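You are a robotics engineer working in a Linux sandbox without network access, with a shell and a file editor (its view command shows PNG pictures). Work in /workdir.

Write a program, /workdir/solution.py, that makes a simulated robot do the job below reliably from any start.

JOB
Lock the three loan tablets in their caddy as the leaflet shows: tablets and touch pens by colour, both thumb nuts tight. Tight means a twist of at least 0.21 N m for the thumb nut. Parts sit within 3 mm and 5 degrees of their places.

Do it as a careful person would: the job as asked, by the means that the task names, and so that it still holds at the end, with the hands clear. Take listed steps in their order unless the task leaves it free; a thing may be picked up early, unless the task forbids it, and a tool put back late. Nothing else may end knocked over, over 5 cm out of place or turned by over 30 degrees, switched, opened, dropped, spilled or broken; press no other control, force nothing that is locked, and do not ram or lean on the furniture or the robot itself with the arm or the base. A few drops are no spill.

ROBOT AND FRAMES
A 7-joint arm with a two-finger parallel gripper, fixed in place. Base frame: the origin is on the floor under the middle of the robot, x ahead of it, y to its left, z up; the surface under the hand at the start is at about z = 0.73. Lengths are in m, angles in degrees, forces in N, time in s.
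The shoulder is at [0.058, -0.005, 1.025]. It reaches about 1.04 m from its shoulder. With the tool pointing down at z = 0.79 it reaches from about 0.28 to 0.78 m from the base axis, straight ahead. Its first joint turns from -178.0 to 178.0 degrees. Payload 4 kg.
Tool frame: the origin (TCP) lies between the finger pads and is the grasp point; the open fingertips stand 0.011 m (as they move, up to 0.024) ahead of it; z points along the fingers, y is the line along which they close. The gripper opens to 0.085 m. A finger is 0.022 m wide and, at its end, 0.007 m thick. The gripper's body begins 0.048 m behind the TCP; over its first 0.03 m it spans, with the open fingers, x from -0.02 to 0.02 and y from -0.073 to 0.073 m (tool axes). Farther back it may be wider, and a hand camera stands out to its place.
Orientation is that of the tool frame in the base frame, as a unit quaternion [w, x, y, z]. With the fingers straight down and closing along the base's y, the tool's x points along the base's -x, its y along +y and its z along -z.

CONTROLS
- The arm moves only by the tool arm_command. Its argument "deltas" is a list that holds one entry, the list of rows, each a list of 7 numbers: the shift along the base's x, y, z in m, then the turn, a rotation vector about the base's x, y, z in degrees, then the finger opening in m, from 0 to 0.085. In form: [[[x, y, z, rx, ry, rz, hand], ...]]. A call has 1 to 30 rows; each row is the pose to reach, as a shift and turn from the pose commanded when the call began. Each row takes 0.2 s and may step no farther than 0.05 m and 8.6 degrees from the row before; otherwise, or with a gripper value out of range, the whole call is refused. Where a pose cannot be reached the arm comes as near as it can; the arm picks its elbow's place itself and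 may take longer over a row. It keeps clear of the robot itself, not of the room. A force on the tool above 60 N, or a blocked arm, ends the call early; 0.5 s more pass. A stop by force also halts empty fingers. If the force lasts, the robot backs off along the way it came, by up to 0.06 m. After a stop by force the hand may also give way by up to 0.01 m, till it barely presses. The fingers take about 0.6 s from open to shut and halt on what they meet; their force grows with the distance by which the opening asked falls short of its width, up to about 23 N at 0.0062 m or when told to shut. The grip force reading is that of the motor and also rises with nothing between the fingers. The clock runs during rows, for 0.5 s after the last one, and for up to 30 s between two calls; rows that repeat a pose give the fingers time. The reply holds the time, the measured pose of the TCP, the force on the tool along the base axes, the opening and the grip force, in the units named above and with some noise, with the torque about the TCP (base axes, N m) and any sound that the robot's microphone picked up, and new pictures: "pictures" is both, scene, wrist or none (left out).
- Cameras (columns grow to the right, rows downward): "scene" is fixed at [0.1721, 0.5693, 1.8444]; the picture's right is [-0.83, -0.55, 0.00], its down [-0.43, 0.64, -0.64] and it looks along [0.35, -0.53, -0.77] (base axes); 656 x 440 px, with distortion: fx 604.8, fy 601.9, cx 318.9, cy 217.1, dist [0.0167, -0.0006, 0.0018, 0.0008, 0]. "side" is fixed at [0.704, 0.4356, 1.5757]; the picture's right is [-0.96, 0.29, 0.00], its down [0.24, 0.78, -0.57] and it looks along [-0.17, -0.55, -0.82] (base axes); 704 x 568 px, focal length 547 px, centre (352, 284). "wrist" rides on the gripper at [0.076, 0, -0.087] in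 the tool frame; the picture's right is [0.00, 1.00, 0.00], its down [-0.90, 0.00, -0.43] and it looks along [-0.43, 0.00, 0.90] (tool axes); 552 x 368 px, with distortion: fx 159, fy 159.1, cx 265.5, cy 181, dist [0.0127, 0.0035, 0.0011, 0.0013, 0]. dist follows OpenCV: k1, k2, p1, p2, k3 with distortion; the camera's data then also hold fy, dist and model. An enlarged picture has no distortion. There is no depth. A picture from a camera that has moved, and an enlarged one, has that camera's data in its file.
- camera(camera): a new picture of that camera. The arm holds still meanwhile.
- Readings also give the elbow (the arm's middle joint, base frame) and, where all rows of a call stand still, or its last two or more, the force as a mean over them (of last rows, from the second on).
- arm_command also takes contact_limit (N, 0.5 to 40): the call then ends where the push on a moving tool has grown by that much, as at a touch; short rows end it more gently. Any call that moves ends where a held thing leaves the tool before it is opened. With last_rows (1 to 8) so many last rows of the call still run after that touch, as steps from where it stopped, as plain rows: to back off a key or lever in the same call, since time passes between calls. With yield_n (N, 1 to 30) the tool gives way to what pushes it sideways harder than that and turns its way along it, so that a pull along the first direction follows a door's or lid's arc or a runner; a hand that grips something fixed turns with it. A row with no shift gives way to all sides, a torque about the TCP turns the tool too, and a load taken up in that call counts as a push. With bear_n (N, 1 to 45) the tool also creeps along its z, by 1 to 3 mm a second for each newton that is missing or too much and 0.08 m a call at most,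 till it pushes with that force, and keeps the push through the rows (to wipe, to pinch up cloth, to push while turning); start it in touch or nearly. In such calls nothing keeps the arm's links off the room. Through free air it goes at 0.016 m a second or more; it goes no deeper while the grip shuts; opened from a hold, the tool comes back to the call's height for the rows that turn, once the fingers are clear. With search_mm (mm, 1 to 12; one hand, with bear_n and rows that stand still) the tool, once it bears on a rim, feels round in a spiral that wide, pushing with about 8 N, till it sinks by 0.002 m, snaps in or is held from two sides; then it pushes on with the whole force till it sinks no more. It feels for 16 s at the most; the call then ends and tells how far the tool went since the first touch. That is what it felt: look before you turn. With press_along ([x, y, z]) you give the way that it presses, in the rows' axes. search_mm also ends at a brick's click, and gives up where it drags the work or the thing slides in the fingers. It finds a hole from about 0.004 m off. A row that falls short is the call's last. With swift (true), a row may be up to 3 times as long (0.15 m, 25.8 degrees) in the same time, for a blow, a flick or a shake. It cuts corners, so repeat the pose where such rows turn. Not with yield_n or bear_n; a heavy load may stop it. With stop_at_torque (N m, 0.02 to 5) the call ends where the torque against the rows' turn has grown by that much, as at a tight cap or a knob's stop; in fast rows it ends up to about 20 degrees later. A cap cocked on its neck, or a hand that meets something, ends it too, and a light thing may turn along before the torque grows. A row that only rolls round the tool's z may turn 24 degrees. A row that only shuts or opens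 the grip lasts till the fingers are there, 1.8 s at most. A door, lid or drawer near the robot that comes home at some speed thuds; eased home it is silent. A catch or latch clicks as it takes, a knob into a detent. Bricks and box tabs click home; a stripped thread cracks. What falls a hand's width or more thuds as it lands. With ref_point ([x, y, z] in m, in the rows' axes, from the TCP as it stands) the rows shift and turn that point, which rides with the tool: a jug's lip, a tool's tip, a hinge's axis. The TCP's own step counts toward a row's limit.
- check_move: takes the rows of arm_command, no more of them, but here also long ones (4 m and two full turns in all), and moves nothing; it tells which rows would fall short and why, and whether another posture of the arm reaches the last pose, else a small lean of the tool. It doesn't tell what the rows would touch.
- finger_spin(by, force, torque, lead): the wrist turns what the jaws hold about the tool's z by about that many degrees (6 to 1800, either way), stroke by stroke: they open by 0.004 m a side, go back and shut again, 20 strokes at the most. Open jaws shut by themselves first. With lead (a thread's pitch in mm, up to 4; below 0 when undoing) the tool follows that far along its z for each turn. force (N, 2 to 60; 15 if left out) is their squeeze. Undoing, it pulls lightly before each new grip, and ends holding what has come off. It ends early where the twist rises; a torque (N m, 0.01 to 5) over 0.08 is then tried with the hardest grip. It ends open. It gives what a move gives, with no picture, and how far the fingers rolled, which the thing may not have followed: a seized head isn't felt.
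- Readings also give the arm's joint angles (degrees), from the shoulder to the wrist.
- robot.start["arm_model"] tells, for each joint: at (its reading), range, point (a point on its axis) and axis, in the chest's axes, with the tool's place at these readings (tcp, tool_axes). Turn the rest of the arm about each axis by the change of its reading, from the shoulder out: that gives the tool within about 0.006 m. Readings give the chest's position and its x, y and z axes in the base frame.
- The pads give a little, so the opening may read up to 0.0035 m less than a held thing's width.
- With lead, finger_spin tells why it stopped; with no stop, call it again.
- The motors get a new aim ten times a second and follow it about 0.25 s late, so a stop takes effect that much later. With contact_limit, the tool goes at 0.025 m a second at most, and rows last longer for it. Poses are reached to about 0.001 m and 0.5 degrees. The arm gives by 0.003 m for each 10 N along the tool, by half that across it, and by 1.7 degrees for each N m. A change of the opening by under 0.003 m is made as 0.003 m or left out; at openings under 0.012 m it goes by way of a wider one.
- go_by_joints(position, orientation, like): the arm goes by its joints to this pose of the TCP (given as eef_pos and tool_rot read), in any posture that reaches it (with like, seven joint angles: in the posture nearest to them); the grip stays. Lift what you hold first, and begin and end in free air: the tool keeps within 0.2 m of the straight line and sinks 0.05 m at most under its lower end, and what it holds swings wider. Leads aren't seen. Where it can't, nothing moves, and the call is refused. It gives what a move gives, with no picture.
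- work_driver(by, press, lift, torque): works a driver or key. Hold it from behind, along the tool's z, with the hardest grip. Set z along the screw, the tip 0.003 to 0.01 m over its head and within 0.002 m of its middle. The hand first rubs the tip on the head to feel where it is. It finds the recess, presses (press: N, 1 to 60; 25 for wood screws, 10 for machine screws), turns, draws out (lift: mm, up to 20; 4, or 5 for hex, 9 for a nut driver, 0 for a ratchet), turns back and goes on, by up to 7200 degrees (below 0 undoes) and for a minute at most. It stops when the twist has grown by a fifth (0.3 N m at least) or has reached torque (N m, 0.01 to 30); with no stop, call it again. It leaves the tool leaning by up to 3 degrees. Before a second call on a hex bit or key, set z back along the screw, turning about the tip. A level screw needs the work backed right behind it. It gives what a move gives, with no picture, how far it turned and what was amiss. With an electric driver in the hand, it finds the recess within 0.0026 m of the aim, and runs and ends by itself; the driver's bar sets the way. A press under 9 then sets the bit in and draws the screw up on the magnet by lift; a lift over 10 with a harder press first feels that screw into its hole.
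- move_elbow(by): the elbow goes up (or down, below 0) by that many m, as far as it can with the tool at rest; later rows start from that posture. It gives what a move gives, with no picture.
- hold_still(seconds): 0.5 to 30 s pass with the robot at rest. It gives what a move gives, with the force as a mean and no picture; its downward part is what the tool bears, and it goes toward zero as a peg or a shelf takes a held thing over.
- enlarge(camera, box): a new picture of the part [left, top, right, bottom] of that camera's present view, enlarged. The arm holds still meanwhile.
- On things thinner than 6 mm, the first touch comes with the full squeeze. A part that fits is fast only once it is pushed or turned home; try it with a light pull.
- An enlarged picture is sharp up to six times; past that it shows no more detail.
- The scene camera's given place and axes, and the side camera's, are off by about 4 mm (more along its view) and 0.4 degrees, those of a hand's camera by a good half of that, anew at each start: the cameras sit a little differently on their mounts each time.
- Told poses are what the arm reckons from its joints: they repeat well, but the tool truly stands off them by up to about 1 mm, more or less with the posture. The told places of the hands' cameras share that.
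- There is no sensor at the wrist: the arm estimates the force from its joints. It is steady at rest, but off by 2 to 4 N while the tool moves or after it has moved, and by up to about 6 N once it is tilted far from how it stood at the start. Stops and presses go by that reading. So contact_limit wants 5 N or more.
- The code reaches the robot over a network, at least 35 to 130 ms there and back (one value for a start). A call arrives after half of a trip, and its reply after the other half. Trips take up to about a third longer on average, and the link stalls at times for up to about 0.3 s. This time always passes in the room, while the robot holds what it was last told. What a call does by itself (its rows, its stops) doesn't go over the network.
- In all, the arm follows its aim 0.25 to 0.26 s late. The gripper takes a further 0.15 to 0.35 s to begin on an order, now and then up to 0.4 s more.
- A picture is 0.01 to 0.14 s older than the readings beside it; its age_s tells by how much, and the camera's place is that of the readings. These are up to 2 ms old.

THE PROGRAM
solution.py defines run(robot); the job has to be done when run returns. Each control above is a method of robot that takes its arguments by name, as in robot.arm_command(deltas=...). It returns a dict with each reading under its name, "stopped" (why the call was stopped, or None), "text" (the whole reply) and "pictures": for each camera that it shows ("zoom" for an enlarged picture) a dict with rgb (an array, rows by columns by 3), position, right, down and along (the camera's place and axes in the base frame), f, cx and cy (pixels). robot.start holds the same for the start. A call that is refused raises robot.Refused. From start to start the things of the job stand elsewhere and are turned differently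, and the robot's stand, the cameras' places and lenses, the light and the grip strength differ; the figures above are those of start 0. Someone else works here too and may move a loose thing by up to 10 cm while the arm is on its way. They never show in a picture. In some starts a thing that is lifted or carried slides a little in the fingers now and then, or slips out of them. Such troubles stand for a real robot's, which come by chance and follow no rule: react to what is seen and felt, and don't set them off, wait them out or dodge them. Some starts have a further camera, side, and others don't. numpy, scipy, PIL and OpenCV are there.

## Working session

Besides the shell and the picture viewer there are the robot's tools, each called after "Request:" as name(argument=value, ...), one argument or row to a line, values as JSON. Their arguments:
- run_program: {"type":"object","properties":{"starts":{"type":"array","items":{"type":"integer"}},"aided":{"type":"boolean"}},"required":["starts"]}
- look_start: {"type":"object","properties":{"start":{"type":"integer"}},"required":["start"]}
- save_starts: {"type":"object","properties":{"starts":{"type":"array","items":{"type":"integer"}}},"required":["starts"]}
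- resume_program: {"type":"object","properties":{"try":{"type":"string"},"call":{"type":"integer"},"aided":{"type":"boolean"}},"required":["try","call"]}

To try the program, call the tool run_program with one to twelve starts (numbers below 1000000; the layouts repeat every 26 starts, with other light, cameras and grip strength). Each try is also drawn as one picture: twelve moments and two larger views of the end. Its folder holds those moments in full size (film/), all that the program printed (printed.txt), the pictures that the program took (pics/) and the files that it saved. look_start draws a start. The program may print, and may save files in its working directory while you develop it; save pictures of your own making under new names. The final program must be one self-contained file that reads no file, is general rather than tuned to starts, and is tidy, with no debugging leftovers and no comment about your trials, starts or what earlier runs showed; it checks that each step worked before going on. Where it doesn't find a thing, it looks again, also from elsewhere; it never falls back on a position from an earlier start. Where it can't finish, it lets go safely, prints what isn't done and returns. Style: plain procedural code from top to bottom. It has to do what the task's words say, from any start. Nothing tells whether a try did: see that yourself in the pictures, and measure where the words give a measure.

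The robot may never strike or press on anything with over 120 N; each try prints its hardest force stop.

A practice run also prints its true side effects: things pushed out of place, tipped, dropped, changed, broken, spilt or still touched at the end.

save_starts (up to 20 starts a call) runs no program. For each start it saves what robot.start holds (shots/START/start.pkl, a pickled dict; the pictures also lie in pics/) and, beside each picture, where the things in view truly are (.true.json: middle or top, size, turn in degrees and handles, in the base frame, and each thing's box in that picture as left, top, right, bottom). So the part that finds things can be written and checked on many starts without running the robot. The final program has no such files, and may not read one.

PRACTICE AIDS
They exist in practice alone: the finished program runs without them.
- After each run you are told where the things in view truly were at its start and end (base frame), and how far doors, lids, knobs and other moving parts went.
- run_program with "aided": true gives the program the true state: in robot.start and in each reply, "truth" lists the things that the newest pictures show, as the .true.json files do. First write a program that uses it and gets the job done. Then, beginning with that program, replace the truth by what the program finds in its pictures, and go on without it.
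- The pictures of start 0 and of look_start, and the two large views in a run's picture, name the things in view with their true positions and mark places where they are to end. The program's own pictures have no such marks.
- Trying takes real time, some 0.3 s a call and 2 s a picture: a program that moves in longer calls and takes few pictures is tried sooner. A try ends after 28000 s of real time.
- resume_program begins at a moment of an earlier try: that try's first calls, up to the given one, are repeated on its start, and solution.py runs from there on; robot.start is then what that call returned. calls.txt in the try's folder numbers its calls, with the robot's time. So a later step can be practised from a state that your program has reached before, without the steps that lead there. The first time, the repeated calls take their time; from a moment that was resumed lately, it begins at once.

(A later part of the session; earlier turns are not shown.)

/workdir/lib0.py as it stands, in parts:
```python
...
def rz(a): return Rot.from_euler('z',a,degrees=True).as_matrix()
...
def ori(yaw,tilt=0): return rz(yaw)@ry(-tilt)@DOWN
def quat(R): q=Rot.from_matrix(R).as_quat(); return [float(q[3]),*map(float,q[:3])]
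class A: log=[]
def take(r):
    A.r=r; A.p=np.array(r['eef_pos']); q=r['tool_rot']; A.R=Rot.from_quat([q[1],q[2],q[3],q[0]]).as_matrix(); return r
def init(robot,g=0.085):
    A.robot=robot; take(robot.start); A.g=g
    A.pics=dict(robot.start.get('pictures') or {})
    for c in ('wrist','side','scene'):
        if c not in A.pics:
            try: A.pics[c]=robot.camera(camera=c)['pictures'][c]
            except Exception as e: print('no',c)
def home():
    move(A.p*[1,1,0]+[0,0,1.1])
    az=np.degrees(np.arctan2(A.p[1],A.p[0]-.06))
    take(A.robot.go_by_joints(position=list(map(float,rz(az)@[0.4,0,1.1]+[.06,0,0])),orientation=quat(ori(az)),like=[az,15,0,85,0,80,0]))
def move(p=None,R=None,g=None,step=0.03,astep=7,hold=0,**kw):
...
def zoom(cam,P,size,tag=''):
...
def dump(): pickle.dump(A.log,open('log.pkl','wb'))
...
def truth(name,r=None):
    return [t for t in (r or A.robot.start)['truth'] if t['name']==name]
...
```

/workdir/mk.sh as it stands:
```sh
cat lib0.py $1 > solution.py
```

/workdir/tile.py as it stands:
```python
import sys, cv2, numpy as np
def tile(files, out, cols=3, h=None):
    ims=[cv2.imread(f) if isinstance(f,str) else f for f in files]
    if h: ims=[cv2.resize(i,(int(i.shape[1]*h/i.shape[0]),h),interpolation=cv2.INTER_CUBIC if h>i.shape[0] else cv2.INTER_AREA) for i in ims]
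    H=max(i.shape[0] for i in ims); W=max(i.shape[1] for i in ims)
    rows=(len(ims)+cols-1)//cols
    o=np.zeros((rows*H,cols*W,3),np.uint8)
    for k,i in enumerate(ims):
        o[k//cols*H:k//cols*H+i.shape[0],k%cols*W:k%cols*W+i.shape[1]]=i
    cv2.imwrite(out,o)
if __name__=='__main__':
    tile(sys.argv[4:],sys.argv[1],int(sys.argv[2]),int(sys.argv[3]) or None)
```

```bash
cd /workdir && cat geo1.py && cat > e3.py <<'E'
def snap(tag,box=None):
    r=A.robot.camera(camera='wrist') if box is None else A.robot.enlarge(camera='wrist',box=[int(b) for b in box])
    pic=r['pictures']['wrist' if box is None else 'zoom']
    A.log.append(dict(tag=tag,cam='wrist',pic=pic,r=A.r,truth=r.get('truth')))
def look(P,yaw,tilt,dist,size,tag,lean=0):
    R=ori(yaw,tilt); d=rz(yaw)@np.array([np.sin(np.radians(lean)),0,-np.cos(np.radians(lean))])
    move(np.array(P)-d*dist-R@[.076,0,-.087],R,hold=2,step=.045,astep=8)
    zoom('wrist',P,size,tag)
def azof(P): return np.degrees(np.arctan2(P[1],P[0]-.06))
def run(robot):
    init(robot)
    T=robot.start['truth']
    A.log.append(dict(tag='start',truth=T,pics=robot.start['pictures'],r={k:v for k,v in robot.start.items() if k!='pictures'}))
    home()
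    for az in (-35,0,35):
        take(robot.go_by_joints(position=list(map(float,rz(az)@[0.42,0,1.17]+[.06,0,0])),orientation=quat(ori(az,25)),like=[az,15,0,85,0,80,0]))
        snap('survey%d'%az,[127,30,403,214])
    snap('wide')
    tabs=truth('loan tablet'); dv=truth('divider')
    c=np.mean([t['centre'] for t in dv],0); a=(tabs[0]['yaw']+180)%180-90
    look(c+[0,0,.04],a,25,.26,.26,'rack0',10)
    look(c+[0,0,.04],a,25,.22,.24,'rack1',30)
    p=np.mean([t['centre'] for t in truth('touch pen')],0)
    look(p+[0,0,.03],a,25,.2,.14,'pens',15)
    for n in ('spacer sleeve','thumb nut','lock bar'):
        for t in truth(n):
            P=np.array(t['centre']); move(A.p*[1,1,0]+[0,0,1.03],step=.045)
            look(P,azof(P),25,.33,.28 if n=='lock bar' else .2,n,10)
    b=truth('caddy base')[0]; P=np.array(b['centre']); P[2]=.755; a=(b['yaw']+180)%180-90
    move(A.p*[1,1,0]+[0,0,1.08],step=.045)
    look(P,a,25,.36,.34,'base0',10)
    az=azof(P)
    look(P,az+70,5,.27,.3,'base1',-10)
    look(P,az,35,.27,.3,'base2',20)
    look(P,az-70,5,.27,.3,'base3',-10)
    snap('open',[173,150,357,273])
    move(g=0,hold=3); snap('shut',[220,170,312,231])
    dump()
E
sh mk.sh e3.py
```

```text
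import pickle,numpy as np,cv2
from scipy.spatial.transform import Rotation as Rot
from scipy.ndimage import map_coordinates, gaussian_filter1d
from scipy.optimize import least_squares
from tile import tile
np.set_printoptions(precision=3,suppress=True,linewidth=160)
L=pickle.load(open('runs/005_start0/log.pkl','rb'))
N=np.array([[0,1,0],[-0.9026,0,-0.4305],[-0.4305,0,0.9026]]).T
def cam(l):
    c=l['pic']; C=np.array([c['right'],c['down'],c['along']]).T
    u,_,vt=np.linalg.svd(C); return np.array(c['position']),u@vt
def proj(l,P,he=np.zeros(6)):
    p,C=cam(l); p=p+C@he[:3]; C=C@Rot.from_rotvec(he[3:]).as_matrix()
    v=(P-p)@C; c=l['pic']
    return np.stack([c['cx']+c['f']*v[...,0]/v[...,2],c['cy']+c.get('fy',c['f'])*v[...,1]/v[...,2]],-1)
if __name__=='__main__':
    print({k:v for k,v in L[0]['pic'].items() if k!='rgb'})
    for l in L:
        p,C=cam(l); R=C@N.T; q=l['r']['tool_rot']; R2=Rot.from_quat([*q[1:],q[0]]).as_matrix()
        print(l['tag'],(p-R@[.076,0,-.087]-l['r']['eef_pos'])*1000,Rot.from_matrix(R@R2.T).as_rotvec(degrees=True))
    ims=[]
    for l in (L[0],L[6]):
        X,Y=np.meshgrid(np.arange(-.15,.15,.0005),np.arange(-.12,.12,.0005),indexing='ij')
        uv=proj(l,np.stack([X+.627,Y-.327,X*0+.752],-1)).astype(np.float32)
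        im=cv2.remap(l['pic']['rgb'],uv[...,0],uv[...,1],cv2.INTER_LINEAR)[:,:,::-1].copy()
        im[::40,::4]=(0,255,0); im[::4,::40]=(0,255,0); ims.append(im)
    tile(ims,'pics/t.png',2)
```

Request:
run_program(
  starts=[1,3,7,18,24,12],
  aided=true,
)

```text
start 1: the program ran to its end; ended at 59 s after 42 calls; force stops 0; side effects: none; picture: runs/019_start1/film.png
truly, at the start (base frame, m): caddy base middle [0.621, -0.505, 0.815], turned -97.0 degrees; loan tablet middle [0.605, -0.217, 0.803], turned -90.0 degrees; loan tablet middle [0.605, -0.185, 0.803], turned -90.0 degrees; loan tablet middle [0.605, -0.152, 0.803], turned -90.0 degrees; divider middle [0.605, -0.12, 0.776], turned -90.0 degrees; divider middle [0.605, -0.093, 0.776], turned -90.0 degrees; divider middle [0.605, -0.066, 0.776], turned -90.0 degrees; divider middle [0.605, -0.039, 0.776], turned -90.0 degrees; touch pen middle [0.63, 0.02, 0.789], turned -90.0 degrees; touch pen middle [0.67, 0.02, 0.789], turned -90.0 degrees; touch pen middle [0.71, 0.02, 0.789], turned -90.0 degrees; lock bar middle [0.6, -0.359, 0.736], turned 0.0 degrees; spacer sleeve middle [0.755, -0.121, 0.748], turned -16.0 degrees; spacer sleeve middle [0.397, -0.068, 0.748], turned 136.0 degrees; thumb nut middle [0.339, -0.388, 0.737], turned -131.0 degrees; thumb nut middle [0.519, -0.293, 0.737], turned -78.0 degrees
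truly, at the end (base frame, m): caddy base middle [0.621, -0.505, 0.815], turned -97.0 degrees; loan tablet middle [0.605, -0.217, 0.803], turned -90.0 degrees; loan tablet middle [0.605, -0.185, 0.803], turned -90.0 degrees; loan tablet middle [0.605, -0.152, 0.803], turned -90.0 degrees; divider middle [0.605, -0.12, 0.776], turned -90.0 degrees; divider middle [0.605, -0.093, 0.776], turned -90.0 degrees; divider middle [0.605, -0.066, 0.776], turned -90.0 degrees; divider middle [0.605, -0.039, 0.776], turned -90.0 degrees; touch pen middle [0.63, 0.02, 0.789], turned -90.0 degrees; touch pen middle [0.67, 0.02, 0.789], turned -90.0 degrees; touch pen middle [0.71, 0.02, 0.789], turned -90.0 degrees; lock bar middle [0.6, -0.359, 0.736], turned 0.0 degrees; spacer sleeve middle [0.755, -0.121, 0.748], turned -16.0 degrees; spacer sleeve middle [0.397, -0.068, 0.748], turned 136.0 degrees; thumb nut middle [0.339, -0.388, 0.737], turned -131.0 degrees; thumb nut middle [0.519, -0.293, 0.737], turned -78.0 degrees

start 3: the program ran to its end; ended at 56 s after 42 calls; force stops 0; side effects: none; picture: runs/019_start3/film.png
truly, at the start (base frame, m): caddy base middle [0.608, -0.114, 0.815], turned 82.0 degrees; loan tablet middle [0.605, 0.183, 0.803], turned -90.0 degrees; loan tablet middle [0.605, 0.215, 0.803], turned -90.0 degrees; loan tablet middle [0.605, 0.248, 0.803], turned -90.0 degrees; divider middle [0.605, 0.28, 0.776], turned -90.0 degrees; divider middle [0.605, 0.307, 0.776], turned -90.0 degrees; divider middle [0.605, 0.334, 0.776], turned -90.0 degrees; divider middle [0.605, 0.361, 0.776], turned -90.0 degrees; touch pen middle [0.63, 0.42, 0.789], turned -90.0 degrees; touch pen middle [0.67, 0.42, 0.789],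 turned -90.0 degrees; touch pen middle [0.71, 0.42, 0.789], turned -90.0 degrees; lock bar middle [0.459, 0.058, 0.736], turned -177.0 degrees; spacer sleeve middle [0.441, 0.296, 0.748], turned -86.0 degrees; spacer sleeve middle [0.745, 0.31, 0.748], turned -104.0 degrees; thumb nut middle [0.317, 0.07, 0.737], turned -70.0 degrees; thumb nut middle [0.588, 0.131, 0.737], turned 43.0 degrees
truly, at the end (base frame, m): caddy base middle [0.608, -0.114, 0.815], turned 82.0 degrees; loan tablet middle [0.605, 0.183, 0.803], turned -90.0 degrees; loan tablet middle [0.605, 0.215, 0.803], turned -90.0 degrees; loan tablet middle [0.605, 0.248, 0.803], turned -90.0 degrees; divider middle [0.605, 0.28, 0.776], turned -90.0 degrees; divider middle [0.605, 0.307, 0.776], turned -90.0 degrees; divider middle [0.605, 0.334, 0.776], turned -90.0 degrees; divider middle [0.605, 0.361, 0.776], turned -90.0 degrees; touch pen middle [0.63, 0.42, 0.789], turned -90.0 degrees; touch pen middle [0.67, 0.42, 0.789], turned -90.0 degrees; touch pen middle [0.71, 0.42, 0.789], turned -90.0 degrees; lock bar middle [0.459, 0.058, 0.736], turned -177.0 degrees; spacer sleeve middle [0.441, 0.296, 0.748], turned -86.0 degrees; spacer sleeve middle [0.745, 0.31, 0.748], turned -104.0 degrees; thumb nut middle [0.317, 0.07, 0.737], turned -70.0 degrees; thumb nut middle [0.588, 0.131, 0.737], turned 43.0 degrees

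start 7: the program ran to its end; ended at 54 s after 42 calls; force stops 0; side effects: none; picture: runs/019_start7/film.png
truly, at the start (base frame, m): caddy base middle [0.706, 0.265, 0.815], turned -36.0 degrees; loan tablet middle [0.511, 0.486, 0.803], turned -45.0 degrees; loan tablet middle [0.488, 0.509, 0.803], turned -45.0 degrees; loan tablet middle [0.465, 0.532, 0.803], turned -45.0 degrees; divider middle [0.442, 0.555, 0.776], turned -45.0 degrees; divider middle [0.423, 0.574, 0.776], turned -45.0 degrees; divider middle [0.404, 0.593, 0.776], turned -45.0 degrees; divider middle [0.385, 0.612, 0.776], turned -45.0 degrees; touch pen middle [0.361, 0.672, 0.789], turned -45.0 degrees; touch pen middle [0.389, 0.7, 0.789], turned -45.0 degrees; touch pen middle [0.417, 0.728, 0.789], turned -45.0 degrees; lock bar middle [0.616, 0.415, 0.736], turned 38.0 degrees; spacer sleeve middle [0.377, 0.435, 0.748], turned -61.0 degrees; spacer sleeve middle [0.413, 0.388, 0.748], turned 16.0 degrees; thumb nut middle [0.535, 0.167, 0.737], turned -76.0 degrees; thumb nut middle [0.461, 0.319, 0.737], turned -165.0 degrees
truly, at the end (base frame, m): caddy base middle [0.706, 0.265, 0.815], turned -36.0 degrees; loan tablet middle [0.511, 0.486, 0.803], turned -45.0 degrees; loan tablet middle [0.488, 0.509, 0.803], turned -45.0 degrees; loan tablet middle [0.465, 0.532, 0.803], turned -45.0 degrees; divider middle [0.442, 0.555, 0.776], turned -45.0 degrees; divider middle [0.423, 0.574, 0.776], turned -45.0 degrees; divider middle [0.404, 0.593, 0.776], turned -45.0 degrees; divider middle [0.385, 0.612, 0.776], turned -45.0 degrees; touch pen middle [0.361, 0.672, 0.789], turned -45.0 degrees; touch pen middle [0.389, 0.7, 0.789], turned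 -45.0 degrees; touch pen middle [0.417, 0.728, 0.789], turned -45.0 degrees; lock bar middle [0.616, 0.415, 0.736], turned 38.0 degrees; spacer sleeve middle [0.377, 0.435, 0.748], turned -61.0 degrees; spacer sleeve middle [0.413, 0.388, 0.748], turned 16.0 degrees; thumb nut middle [0.535, 0.167, 0.737], turned -76.0 degrees; thumb nut middle [0.461, 0.319, 0.737], turned -165.0 degrees

start 18: the program ran to its end; ended at 53 s after 42 calls; force stops 0; side effects: none; picture: runs/019_start18/film.png
truly, at the start (base frame, m): caddy base middle [0.267, -0.657, 0.815], turned -130.0 degrees; loan tablet middle [0.487, -0.44, 0.803], turned -135.0 degrees; loan tablet middle [0.51, -0.417, 0.803], turned -135.0 degrees; loan tablet middle [0.532, -0.394, 0.803], turned -135.0 degrees; divider middle [0.555, -0.371, 0.776], turned -135.0 degrees; divider middle [0.574, -0.352, 0.776], turned -135.0 degrees; divider middle [0.594, -0.333, 0.776], turned -135.0 degrees; divider middle [0.613, -0.314, 0.776], turned -135.0 degrees; touch pen middle [0.672, -0.29, 0.789], turned -135.0 degrees; touch pen middle [0.7, -0.318, 0.789], turned -135.0 degrees; touch pen middle [0.728, -0.346, 0.789], turned -135.0 degrees; lock bar middle [0.332, -0.502, 0.736], turned -50.0 degrees; spacer sleeve middle [0.675, -0.476, 0.748], turned 174.0 degrees; spacer sleeve middle [0.768, -0.484, 0.748], turned -100.0 degrees; thumb nut middle [0.218, -0.335, 0.737], turned -102.0 degrees; thumb nut middle [0.445, -0.528, 0.737], turned -124.0 degrees
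truly, at the end (base frame, m): caddy base middle [0.267, -0.657, 0.815], turned -130.0 degrees; loan tablet middle [0.487, -0.44, 0.803], turned -135.0 degrees; loan tablet middle [0.51, -0.417, 0.803], turned -135.0 degrees; loan tablet middle [0.532, -0.394, 0.803], turned -135.0 degrees; divider middle [0.555, -0.371, 0.776], turned -135.0 degrees; divider middle [0.574, -0.352, 0.776], turned -135.0 degrees; divider middle [0.594, -0.333, 0.776], turned -135.0 degrees; divider middle [0.613, -0.314, 0.776], turned -135.0 degrees; touch pen middle [0.672, -0.29, 0.789], turned -135.0 degrees; touch pen middle [0.7, -0.318, 0.789], turned -135.0 degrees; touch pen middle [0.728, -0.346, 0.789], turned -135.0 degrees; lock bar middle [0.332, -0.502, 0.736], turned -50.0 degrees; spacer sleeve middle [0.675, -0.476, 0.748], turned 174.0 degrees; spacer sleeve middle [0.768, -0.484, 0.748], turned -100.0 degrees; thumb nut middle [0.218, -0.335, 0.737], turned -102.0 degrees; thumb nut middle [0.445, -0.528, 0.737], turned -124.0 degrees

start 24: the program ran to its end; ended at 57 s after 42 calls; force stops 0; side effects: none; picture: runs/019_start24/film.png
truly, at the start (base frame, m): caddy base middle [0.592, -0.098, 0.815], turned -105.0 degrees; loan tablet middle [0.605, 0.183, 0.803], turned -90.0 degrees; loan tablet middle [0.605, 0.215, 0.803], turned -90.0 degrees; loan tablet middle [0.605, 0.248, 0.803], turned -90.0 degrees; divider middle [0.605, 0.28, 0.776], turned -90.0 degrees; divider middle [0.605, 0.307, 0.776], turned -90.0 degrees; divider middle [0.605, 0.334, 0.776], turned -90.0 degrees; divider middle [0.605, 0.361, 0.776], turned -90.0 degrees; touch pen middle [0.63, 0.42, 0.789], turned -90.0 degrees; touch pen middle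 [0.67, 0.42, 0.789], turned -90.0 degrees; touch pen middle [0.71, 0.42, 0.789], turned -90.0 degrees; lock bar middle [0.747, 0.168, 0.736], turned 95.0 degrees; spacer sleeve middle [0.423, 0.33, 0.748], turned -36.0 degrees; spacer sleeve middle [0.577, 0.389, 0.748], turned 28.0 degrees; thumb nut middle [0.442, 0.121, 0.737], turned 90.0 degrees; thumb nut middle [0.507, 0.075, 0.737], turned -85.0 degrees
truly, at the end (base frame, m): caddy base middle [0.592, -0.098, 0.815], turned -105.0 degrees; loan tablet middle [0.605, 0.183, 0.803], turned -90.0 degrees; loan tablet middle [0.605, 0.215, 0.803], turned -90.0 degrees; loan tablet middle [0.605, 0.248, 0.803], turned -90.0 degrees; divider middle [0.605, 0.28, 0.776], turned -90.0 degrees; divider middle [0.605, 0.307, 0.776], turned -90.0 degrees; divider middle [0.605, 0.334, 0.776], turned -90.0 degrees; divider middle [0.605, 0.361, 0.776], turned -90.0 degrees; touch pen middle [0.63, 0.42, 0.789], turned -90.0 degrees; touch pen middle [0.67, 0.42, 0.789], turned -90.0 degrees; touch pen middle [0.71, 0.42, 0.789], turned -90.0 degrees; lock bar middle [0.747, 0.168, 0.736], turned 95.0 degrees; spacer sleeve middle [0.423, 0.33, 0.748], turned -36.0 degrees; spacer sleeve middle [0.577, 0.389, 0.748], turned 28.0 degrees; thumb nut middle [0.442, 0.121, 0.737], turned 90.0 degrees; thumb nut middle [0.507, 0.075, 0.737], turned -85.0 degrees

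start 12: the program ran to its end; ended at 59 s after 42 calls; force stops 0; side effects: none; picture: runs/019_start12/film.png
truly, at the start (base frame, m): caddy base middle [0.529, -0.148, 0.815], turned -92.0 degrees; loan tablet middle [0.605, 0.133, 0.803], turned -90.0 degrees; loan tablet middle [0.605, 0.165, 0.803], turned -90.0 degrees; loan tablet middle [0.605, 0.198, 0.803], turned -90.0 degrees; divider middle [0.605, 0.23, 0.776], turned -90.0 degrees; divider middle [0.605, 0.257, 0.776], turned -90.0 degrees; divider middle [0.605, 0.284, 0.776], turned -90.0 degrees; divider middle [0.605, 0.311, 0.776], turned -90.0 degrees; touch pen middle [0.63, 0.37, 0.789], turned -90.0 degrees; touch pen middle [0.67, 0.37, 0.789], turned -90.0 degrees; touch pen middle [0.71, 0.37, 0.789], turned -90.0 degrees; lock bar middle [0.527, 0.004, 0.736], turned -2.0 degrees; spacer sleeve middle [0.416, 0.306, 0.748], turned 99.0 degrees; spacer sleeve middle [0.724, 0.011, 0.748], turned -133.0 degrees; thumb nut middle [0.352, -0.005, 0.737], turned -142.0 degrees; thumb nut middle [0.576, 0.074, 0.737], turned 155.0 degrees
truly, at the end (base frame, m): caddy base middle [0.529, -0.148, 0.815], turned -92.0 degrees; loan tablet middle [0.605, 0.133, 0.803], turned -90.0 degrees; loan tablet middle [0.605, 0.165, 0.803], turned -90.0 degrees; loan tablet middle [0.605, 0.198, 0.803], turned -90.0 degrees; divider middle [0.605, 0.257, 0.776], turned -90.0 degrees; divider middle [0.605, 0.284, 0.776], turned -90.0 degrees; divider middle [0.605, 0.311, 0.776], turned -90.0 degrees; touch pen middle [0.63, 0.37, 0.789], turned -90.0 degrees; touch pen middle [0.67, 0.37, 0.789], turned -90.0 degrees; touch pen middle [0.71, 0.37, 0.789], turned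 -90.0 degrees; lock bar middle [0.527, 0.004, 0.736], turned -2.0 degrees; spacer sleeve middle [0.416, 0.306, 0.748], turned 99.0 degrees; spacer sleeve middle [0.724, 0.011, 0.748], turned -133.0 degrees; thumb nut middle [0.352, -0.005, 0.737], turned -142.0 degrees; thumb nut middle [0.576, 0.074, 0.737], turned 155.0 degrees; model star base middle [0.546, -0.38, 0.741], turned -90.0 degrees
```

```bash
ls /workdir/runs
```

```text
001_start0
004_start0
005_start0
006_start0
007_start0
008_start0
009_start0
010_start0
011_start0
012_start0
013_start0
014_start0
015_start0
016_start0
017_start0
018_start0
019_start1
019_start12
019_start18
019_start24
019_start3
019_start7
```

```bash
cd /workdir && cat > tl.py <<'E'
import sys,glob,pickle,cv2
from tile import tile
# usage: tl.py RUN[:start] tagprefix,tagprefix|slice cols height
run,*st=sys.argv[1].split(':'); ims=[]
for d in sorted(glob.glob('runs/%03d_start%s'%(int(run),st[0] if st else '*'))):
    L=[l for l in pickle.load(open(d+'/log.pkl','rb')) if 'pic' in l]
    s=sys.argv[2]
    if ':' in s: L=eval('L[%s]'%s)
    else: L=[l for l in L if any(l['tag'].startswith(t) for t in s.split(','))]
    for l in L:
        im=l['pic']['rgb'][:,:,::-1].copy(); cv2.putText(im,d[9:]+' '+l['tag'],(3,14),0,.5,(0,0,255),1); ims.append(im)
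tile(ims,'pics/t.png',int(sys.argv[3]),int(sys.argv[4]))
E
python3 tl.py 19:24 : 4 300
```

```text
(no output)
```

View /workdir/pics/t.png

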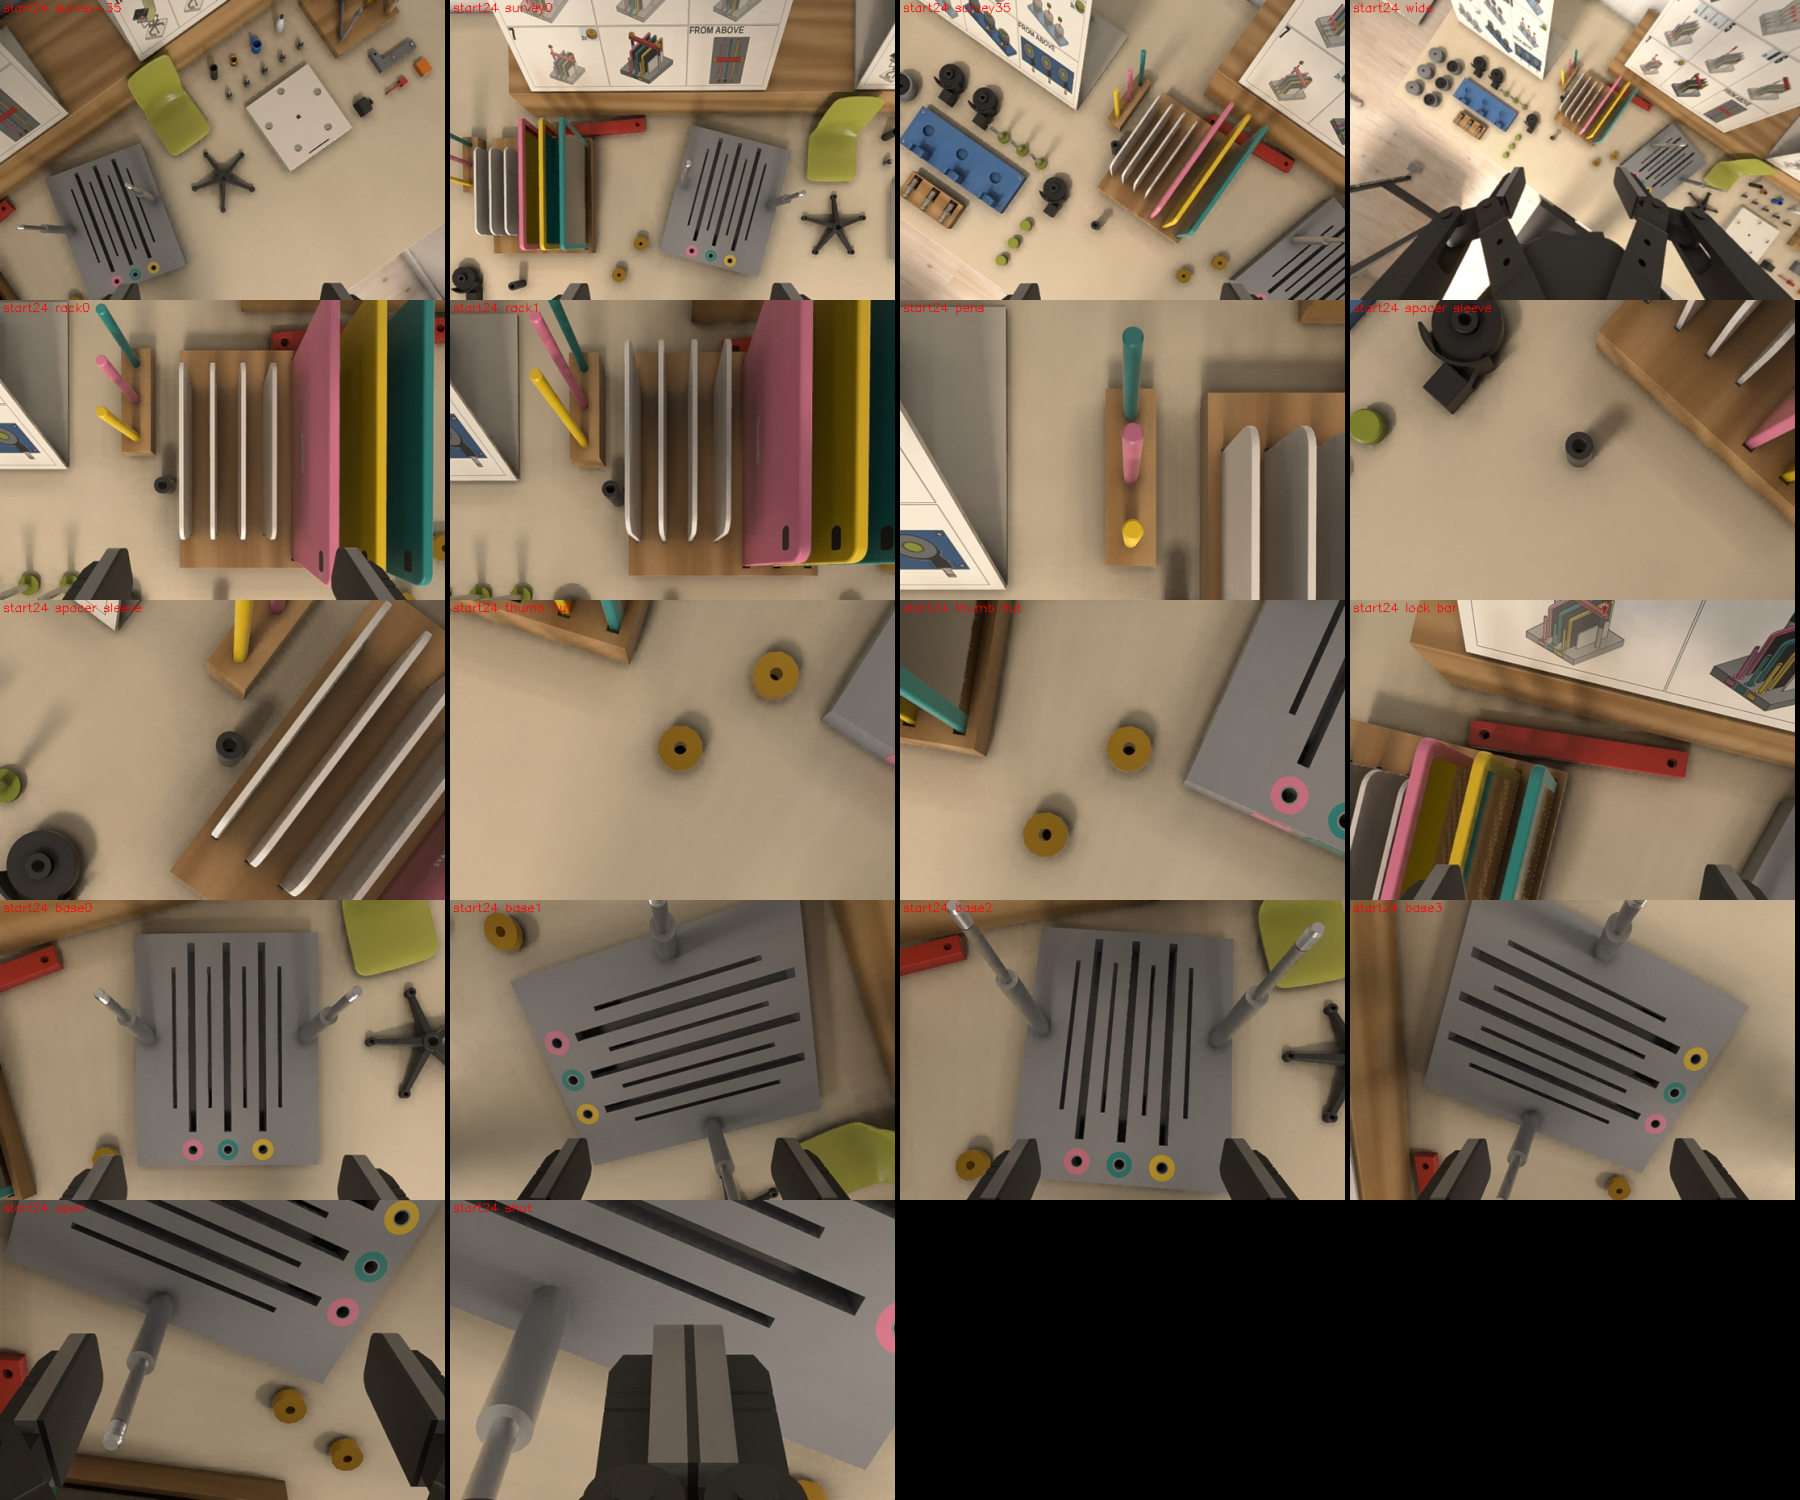

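```bash
cd /workdir && python3 tl.py 19 survey0,rack0,spacer,base0,shut 6 200
```

```text
(no output)
```

View /workdir/pics/t.png

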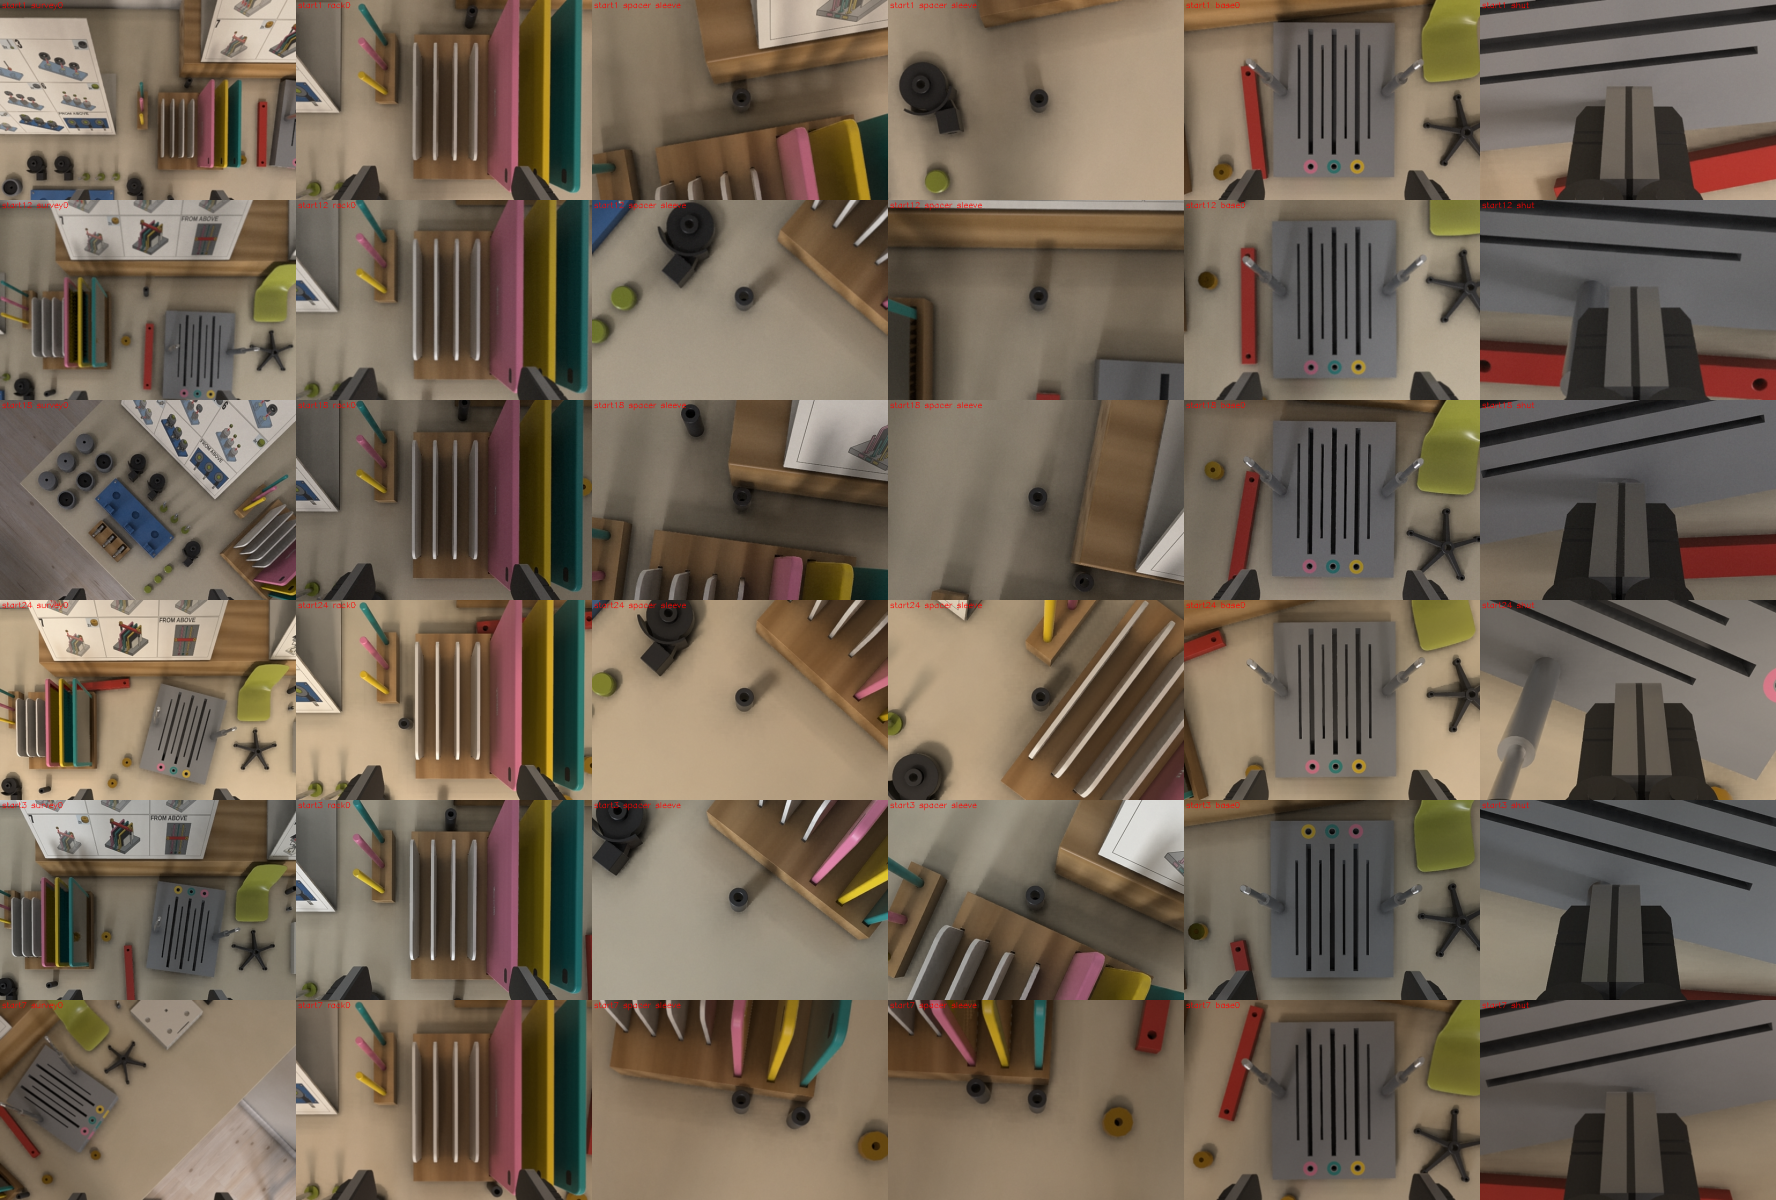

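```bash
cd /workdir && cat > col.py <<'E'
import pickle,glob,numpy as np,cv2
from scipy.spatial.transform import Rotation as Rot
np.set_printoptions(precision=2,suppress=True,linewidth=200)
def proj(c,P):
    v=np.array(P)-c['position']; z=v@np.array(c['along'])
    return np.stack([c['cx']+c['f']*(v@np.array(c['right']))/z,c['cy']+c.get('fy',c['f'])*(v@np.array(c['down']))/z],-1)
def rz(a): return Rot.from_euler('z',a,degrees=True).as_matrix()
for d in sorted(glob.glob('runs/019_*')):
    L=pickle.load(open(d+'/log.pkl','rb')); T=L[0]['truth']; by={}
    for l in L[1:]: by.setdefault(l['tag'],l)
    def col(tag,P):
        c=by[tag]['pic']; u=np.atleast_2d(proj(c,P)).round().astype(int)
        return np.median((c['rgb'][u[:,1].clip(0,367),u[:,0].clip(0,551)]/255.)**2.2,0)
    g=lambda n:[t for t in T if t['name']==n]
    b=g('caddy base')[0]; Rb=rz(b['yaw']+90); o=np.array([*b['centre'][:2],.755])+Rb@[.014,0,0]
    a=np.linspace(0,6.28,30); circ=np.stack([np.cos(a),np.sin(a),0*a],1)
    C={}
    C['base']=col('base0',o+np.array([[u,v,0] for u in (-.1,.1) for v in (-.08,.08)])@Rb.T)
    for n,v in (('rp',.04),('rt',0),('ry',-.04)): C[n]=col('base0',o+Rb@[-.128,v,0]+.0085*circ)
    n=np.array(g('thumb nut')[0]['centre']); C['nut']=col('thumb nut',n+[0,0,.007]+.009*circ); C['table']=col('thumb nut',n-[0,0,.007]+.04*circ)
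    s=np.array(g('spacer sleeve')[0]['centre']); C['slv']=col('spacer sleeve',s+[0,0,.018]+.0065*circ)
    C['bar']=col('lock bar',np.array(g('lock bar')[0]['centre'])+[0,0,.006]+.004*circ)
    dv=g('divider'); Rr=rz(dv[0]['yaw']+90); c=np.mean([t['centre'] for t in dv],0); c[2]=.754
    C['wood']=col('rack0',c+Rr@[-.1,0,0]+.008*circ)
    C['strip']=np.median((by['shut']['pic']['rgb'][190:300,305:325]/255.)**2.2,(0,1))
    C['wide']=np.median((by['wide']['pic']['rgb'][:200]/255.)**2.2,(0,1))
    C['surv']=np.median((by['survey0']['pic']['rgb']/255.)**2.2,(0,1))
    print(d[9:],' '.join(f"{k}({np.log(v[0]/v[1]):.2f},{np.log((v[2]+1e-3)/v[1]):.2f},{v[1]:.2f})" for k,v in C.items()))
    w=L[0]['pics']['wrist']; Rt=np.array(L[0]['r']['arm_model']['tool_axes']).T
    print('    ',(Rt.T@np.array([w['right'],w['down'],w['along']]).T).T.round(4).tolist(),(Rt.T@(w['position']-L[0]['r']['eef_pos'])*1000),w['f'],w['cx'],w['cy'],w['rgb'].shape,L[0]['r']['eef_pos'])
E
python3 col.py
```

```text
start1 base(0.12,-0.08,0.14) rp(1.18,0.33,0.13) rt(-1.59,-0.11,0.14) ry(0.48,-2.51,0.28) nut(0.72,-2.70,0.08) table(0.25,-0.37,0.33) slv(0.28,-0.13,0.01) bar(2.55,-0.31,0.02) wood(0.72,-0.86,0.07) strip(0.21,-0.22,0.13) wide(0.24,-0.22,0.34) surv(0.30,-0.34,0.18)
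     [[-0.0014, 1.0, -0.0003], [-0.9031, -0.0013, -0.4294], [-0.4293, -0.0002, 0.9031]] [ 75.66  -1.2  -86.94] 159.0 265.5 181.0 (368, 552, 3) [0.4993, 0.0937, 0.9987]
start12 base(-0.01,0.02,0.13) rp(1.16,0.43,0.08) rt(-1.61,-0.04,0.13) ry(0.36,-1.73,0.29) nut(0.63,-2.57,0.08) table(0.15,-0.31,0.24) slv(0.03,0.05,0.02) bar(2.33,-0.20,0.02) wood(0.62,-0.81,0.08) strip(0.11,-0.13,0.11) wide(0.20,-0.22,0.20) surv(0.26,-0.33,0.14)
     [[0.0019, 1.0, 0.0017], [-0.9036, 0.0025, -0.4284], [-0.4284, -0.0006, 0.9036]] [ 76.47   0.35 -86.82] 159.0 265.5 181.0 (368, 552, 3) [0.2977, 0.3629, 1.0114]
start18 base(0.07,0.01,0.11) rp(1.16,0.45,0.10) rt(-1.85,0.01,0.11) ry(0.38,-2.57,0.23) nut(0.63,-2.54,0.08) table(0.18,-0.29,0.19) slv(0.22,0.05,0.01) bar(2.42,-0.17,0.01) wood(0.66,-0.84,0.04) strip(0.14,0.04,0.01) wide(0.18,-0.13,0.18) surv(0.19,-0.15,0.13)
     [[0.0004, 1.0, -0.0007], [-0.9032, 0.0001, -0.4292], [-0.4292, 0.0008, 0.9032]] [ 75.18   0.81 -86.83] 159.0 265.5 181.0 (368, 552, 3) [0.1607, -0.4345, 0.9903]
start24 base(0.15,-0.13,0.14) rp(0.63,0.03,0.16) rt(-0.87,-0.19,0.17) ry(0.29,-1.11,0.18) nut(0.72,-2.77,0.10) table(0.26,-0.46,0.32) slv(0.18,-0.10,0.02) bar(2.20,-0.41,0.02) wood(0.72,-0.96,0.13) strip(0.19,-0.27,0.10) wide(0.25,-0.35,0.47) surv(0.32,-0.39,0.23)
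     [[-0.001, 1.0, 0.0009], [-0.9026, -0.0006, -0.4305], [-0.4305, -0.0011, 0.9026]] [ 76.59  -0.59 -86.71] 159.0 265.5 181.0 (368, 552, 3) [0.5401, -0.138, 0.9782]
start3 base(-0.03,0.06,0.09) rp(1.00,0.29,0.07) rt(-1.41,-0.07,0.07) ry(0.35,-1.71,0.14) nut(0.60,-2.51,0.05) table(0.13,-0.28,0.17) slv(0.00,0.11,0.02) bar(2.20,-0.13,0.02) wood(0.56,-0.78,0.07) strip(0.00,-0.01,0.01) wide(0.13,-0.15,0.22) surv(0.20,-0.31,0.12)
     [[-0.0009, 1.0, -0.0004], [-0.9027, -0.001, -0.4303], [-0.4303, -0.0, 0.9027]] [ 76.56  -0.62 -86.64] 159.0 265.5 181.0 (368, 552, 3) [0.4137, 0.3061, 0.9837]
start7 base(0.17,-0.10,0.08) rp(1.13,0.29,0.07) rt(-0.83,-0.13,0.09) ry(0.44,-1.58,0.18) nut(0.81,-2.88,0.05) table(0.28,-0.42,0.20) slv(0.29,-0.23,0.01) bar(2.58,-0.38,0.01) wood(0.75,-0.99,0.07) strip(0.22,-0.26,0.07) wide(0.33,-0.44,0.19) surv(0.26,-0.40,0.22)
     [[-0.0001, 1.0, 0.0014], [-0.9029, 0.0006, -0.4299], [-0.4299, -0.0014, 0.9029]] [ 75.37  -1.06 -86.64] 159.0 265.5 181.0 (368, 552, 3) [0.4335, 0.1513, 1.0785]
```

```bash
cd /workdir && cat > stn.py <<'E'
import pickle,glob,numpy as np,cv2,sys
from scipy.spatial.transform import Rotation as Rot
from tile import tile
def proj(c,P):
    v=np.array(P)-c['position']; z=v@np.array(c['along'])
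    return np.stack([c['cx']+c['f']*(v@np.array(c['right']))/z,c['cy']+c.get('fy',c['f'])*(v@np.array(c['down']))/z],-1)
def rz(a): return Rot.from_euler('z',a,degrees=True).as_matrix()
BOX=eval(open('stn_boxes.txt').read())
ims=[]
for s,tag,k in eval(sys.argv[1]):
    L=pickle.load(open(f'runs/019_start{s}/log.pkl','rb')); T=L[0]['truth']
    c=L[0]['pics'][tag] if tag in ('scene','side') else [l for l in L[1:] if l['tag']==tag][k]['pic']
    tabs=[t for t in T if t['name']=='loan tablet']; o=np.mean([t['centre'] for t in tabs],0)*[1,1,0]; R=rz(tabs[0]['yaw']+90)
    im=cv2.resize(c['rgb'][:,:,::-1],None,fx=1.6,fy=1.6,interpolation=cv2.INTER_CUBIC)
    for x0,x1,y0,y1,z0,z1 in BOX:
        V=np.array([[x,y,z] for x in (x0,x1) for y in (y0,y1) for z in (z0,z1)])
        for i in range(8):
            for b in (1,2,4):
                if not i&b:
                    P=np.linspace(V[i],V[i|b],40)@R.T+o; P=P[(P-c['position'])@np.array(c['along'])>.03]
                    if len(P)>1: cv2.polylines(im,[((proj(c,P)+.5)*1.6*8-4).astype(np.int32)],False,(0,255,0),1,cv2.LINE_AA,3)
    ims.append(im)
tile(ims,'pics/t.png',2,590)
E
echo "[(-.12,.12,-.05,.155,.73,.754),(.005,.125,.19,.22,.73,.76),(.165,.3,-.9,.10,.73,.76)]" > stn_boxes.txt
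python3 stn.py "[(18,'spacer sleeve',0),(18,'spacer sleeve',1),(24,'survey0',0),(24,'survey35',0)]"
```

```text
(no output)
```

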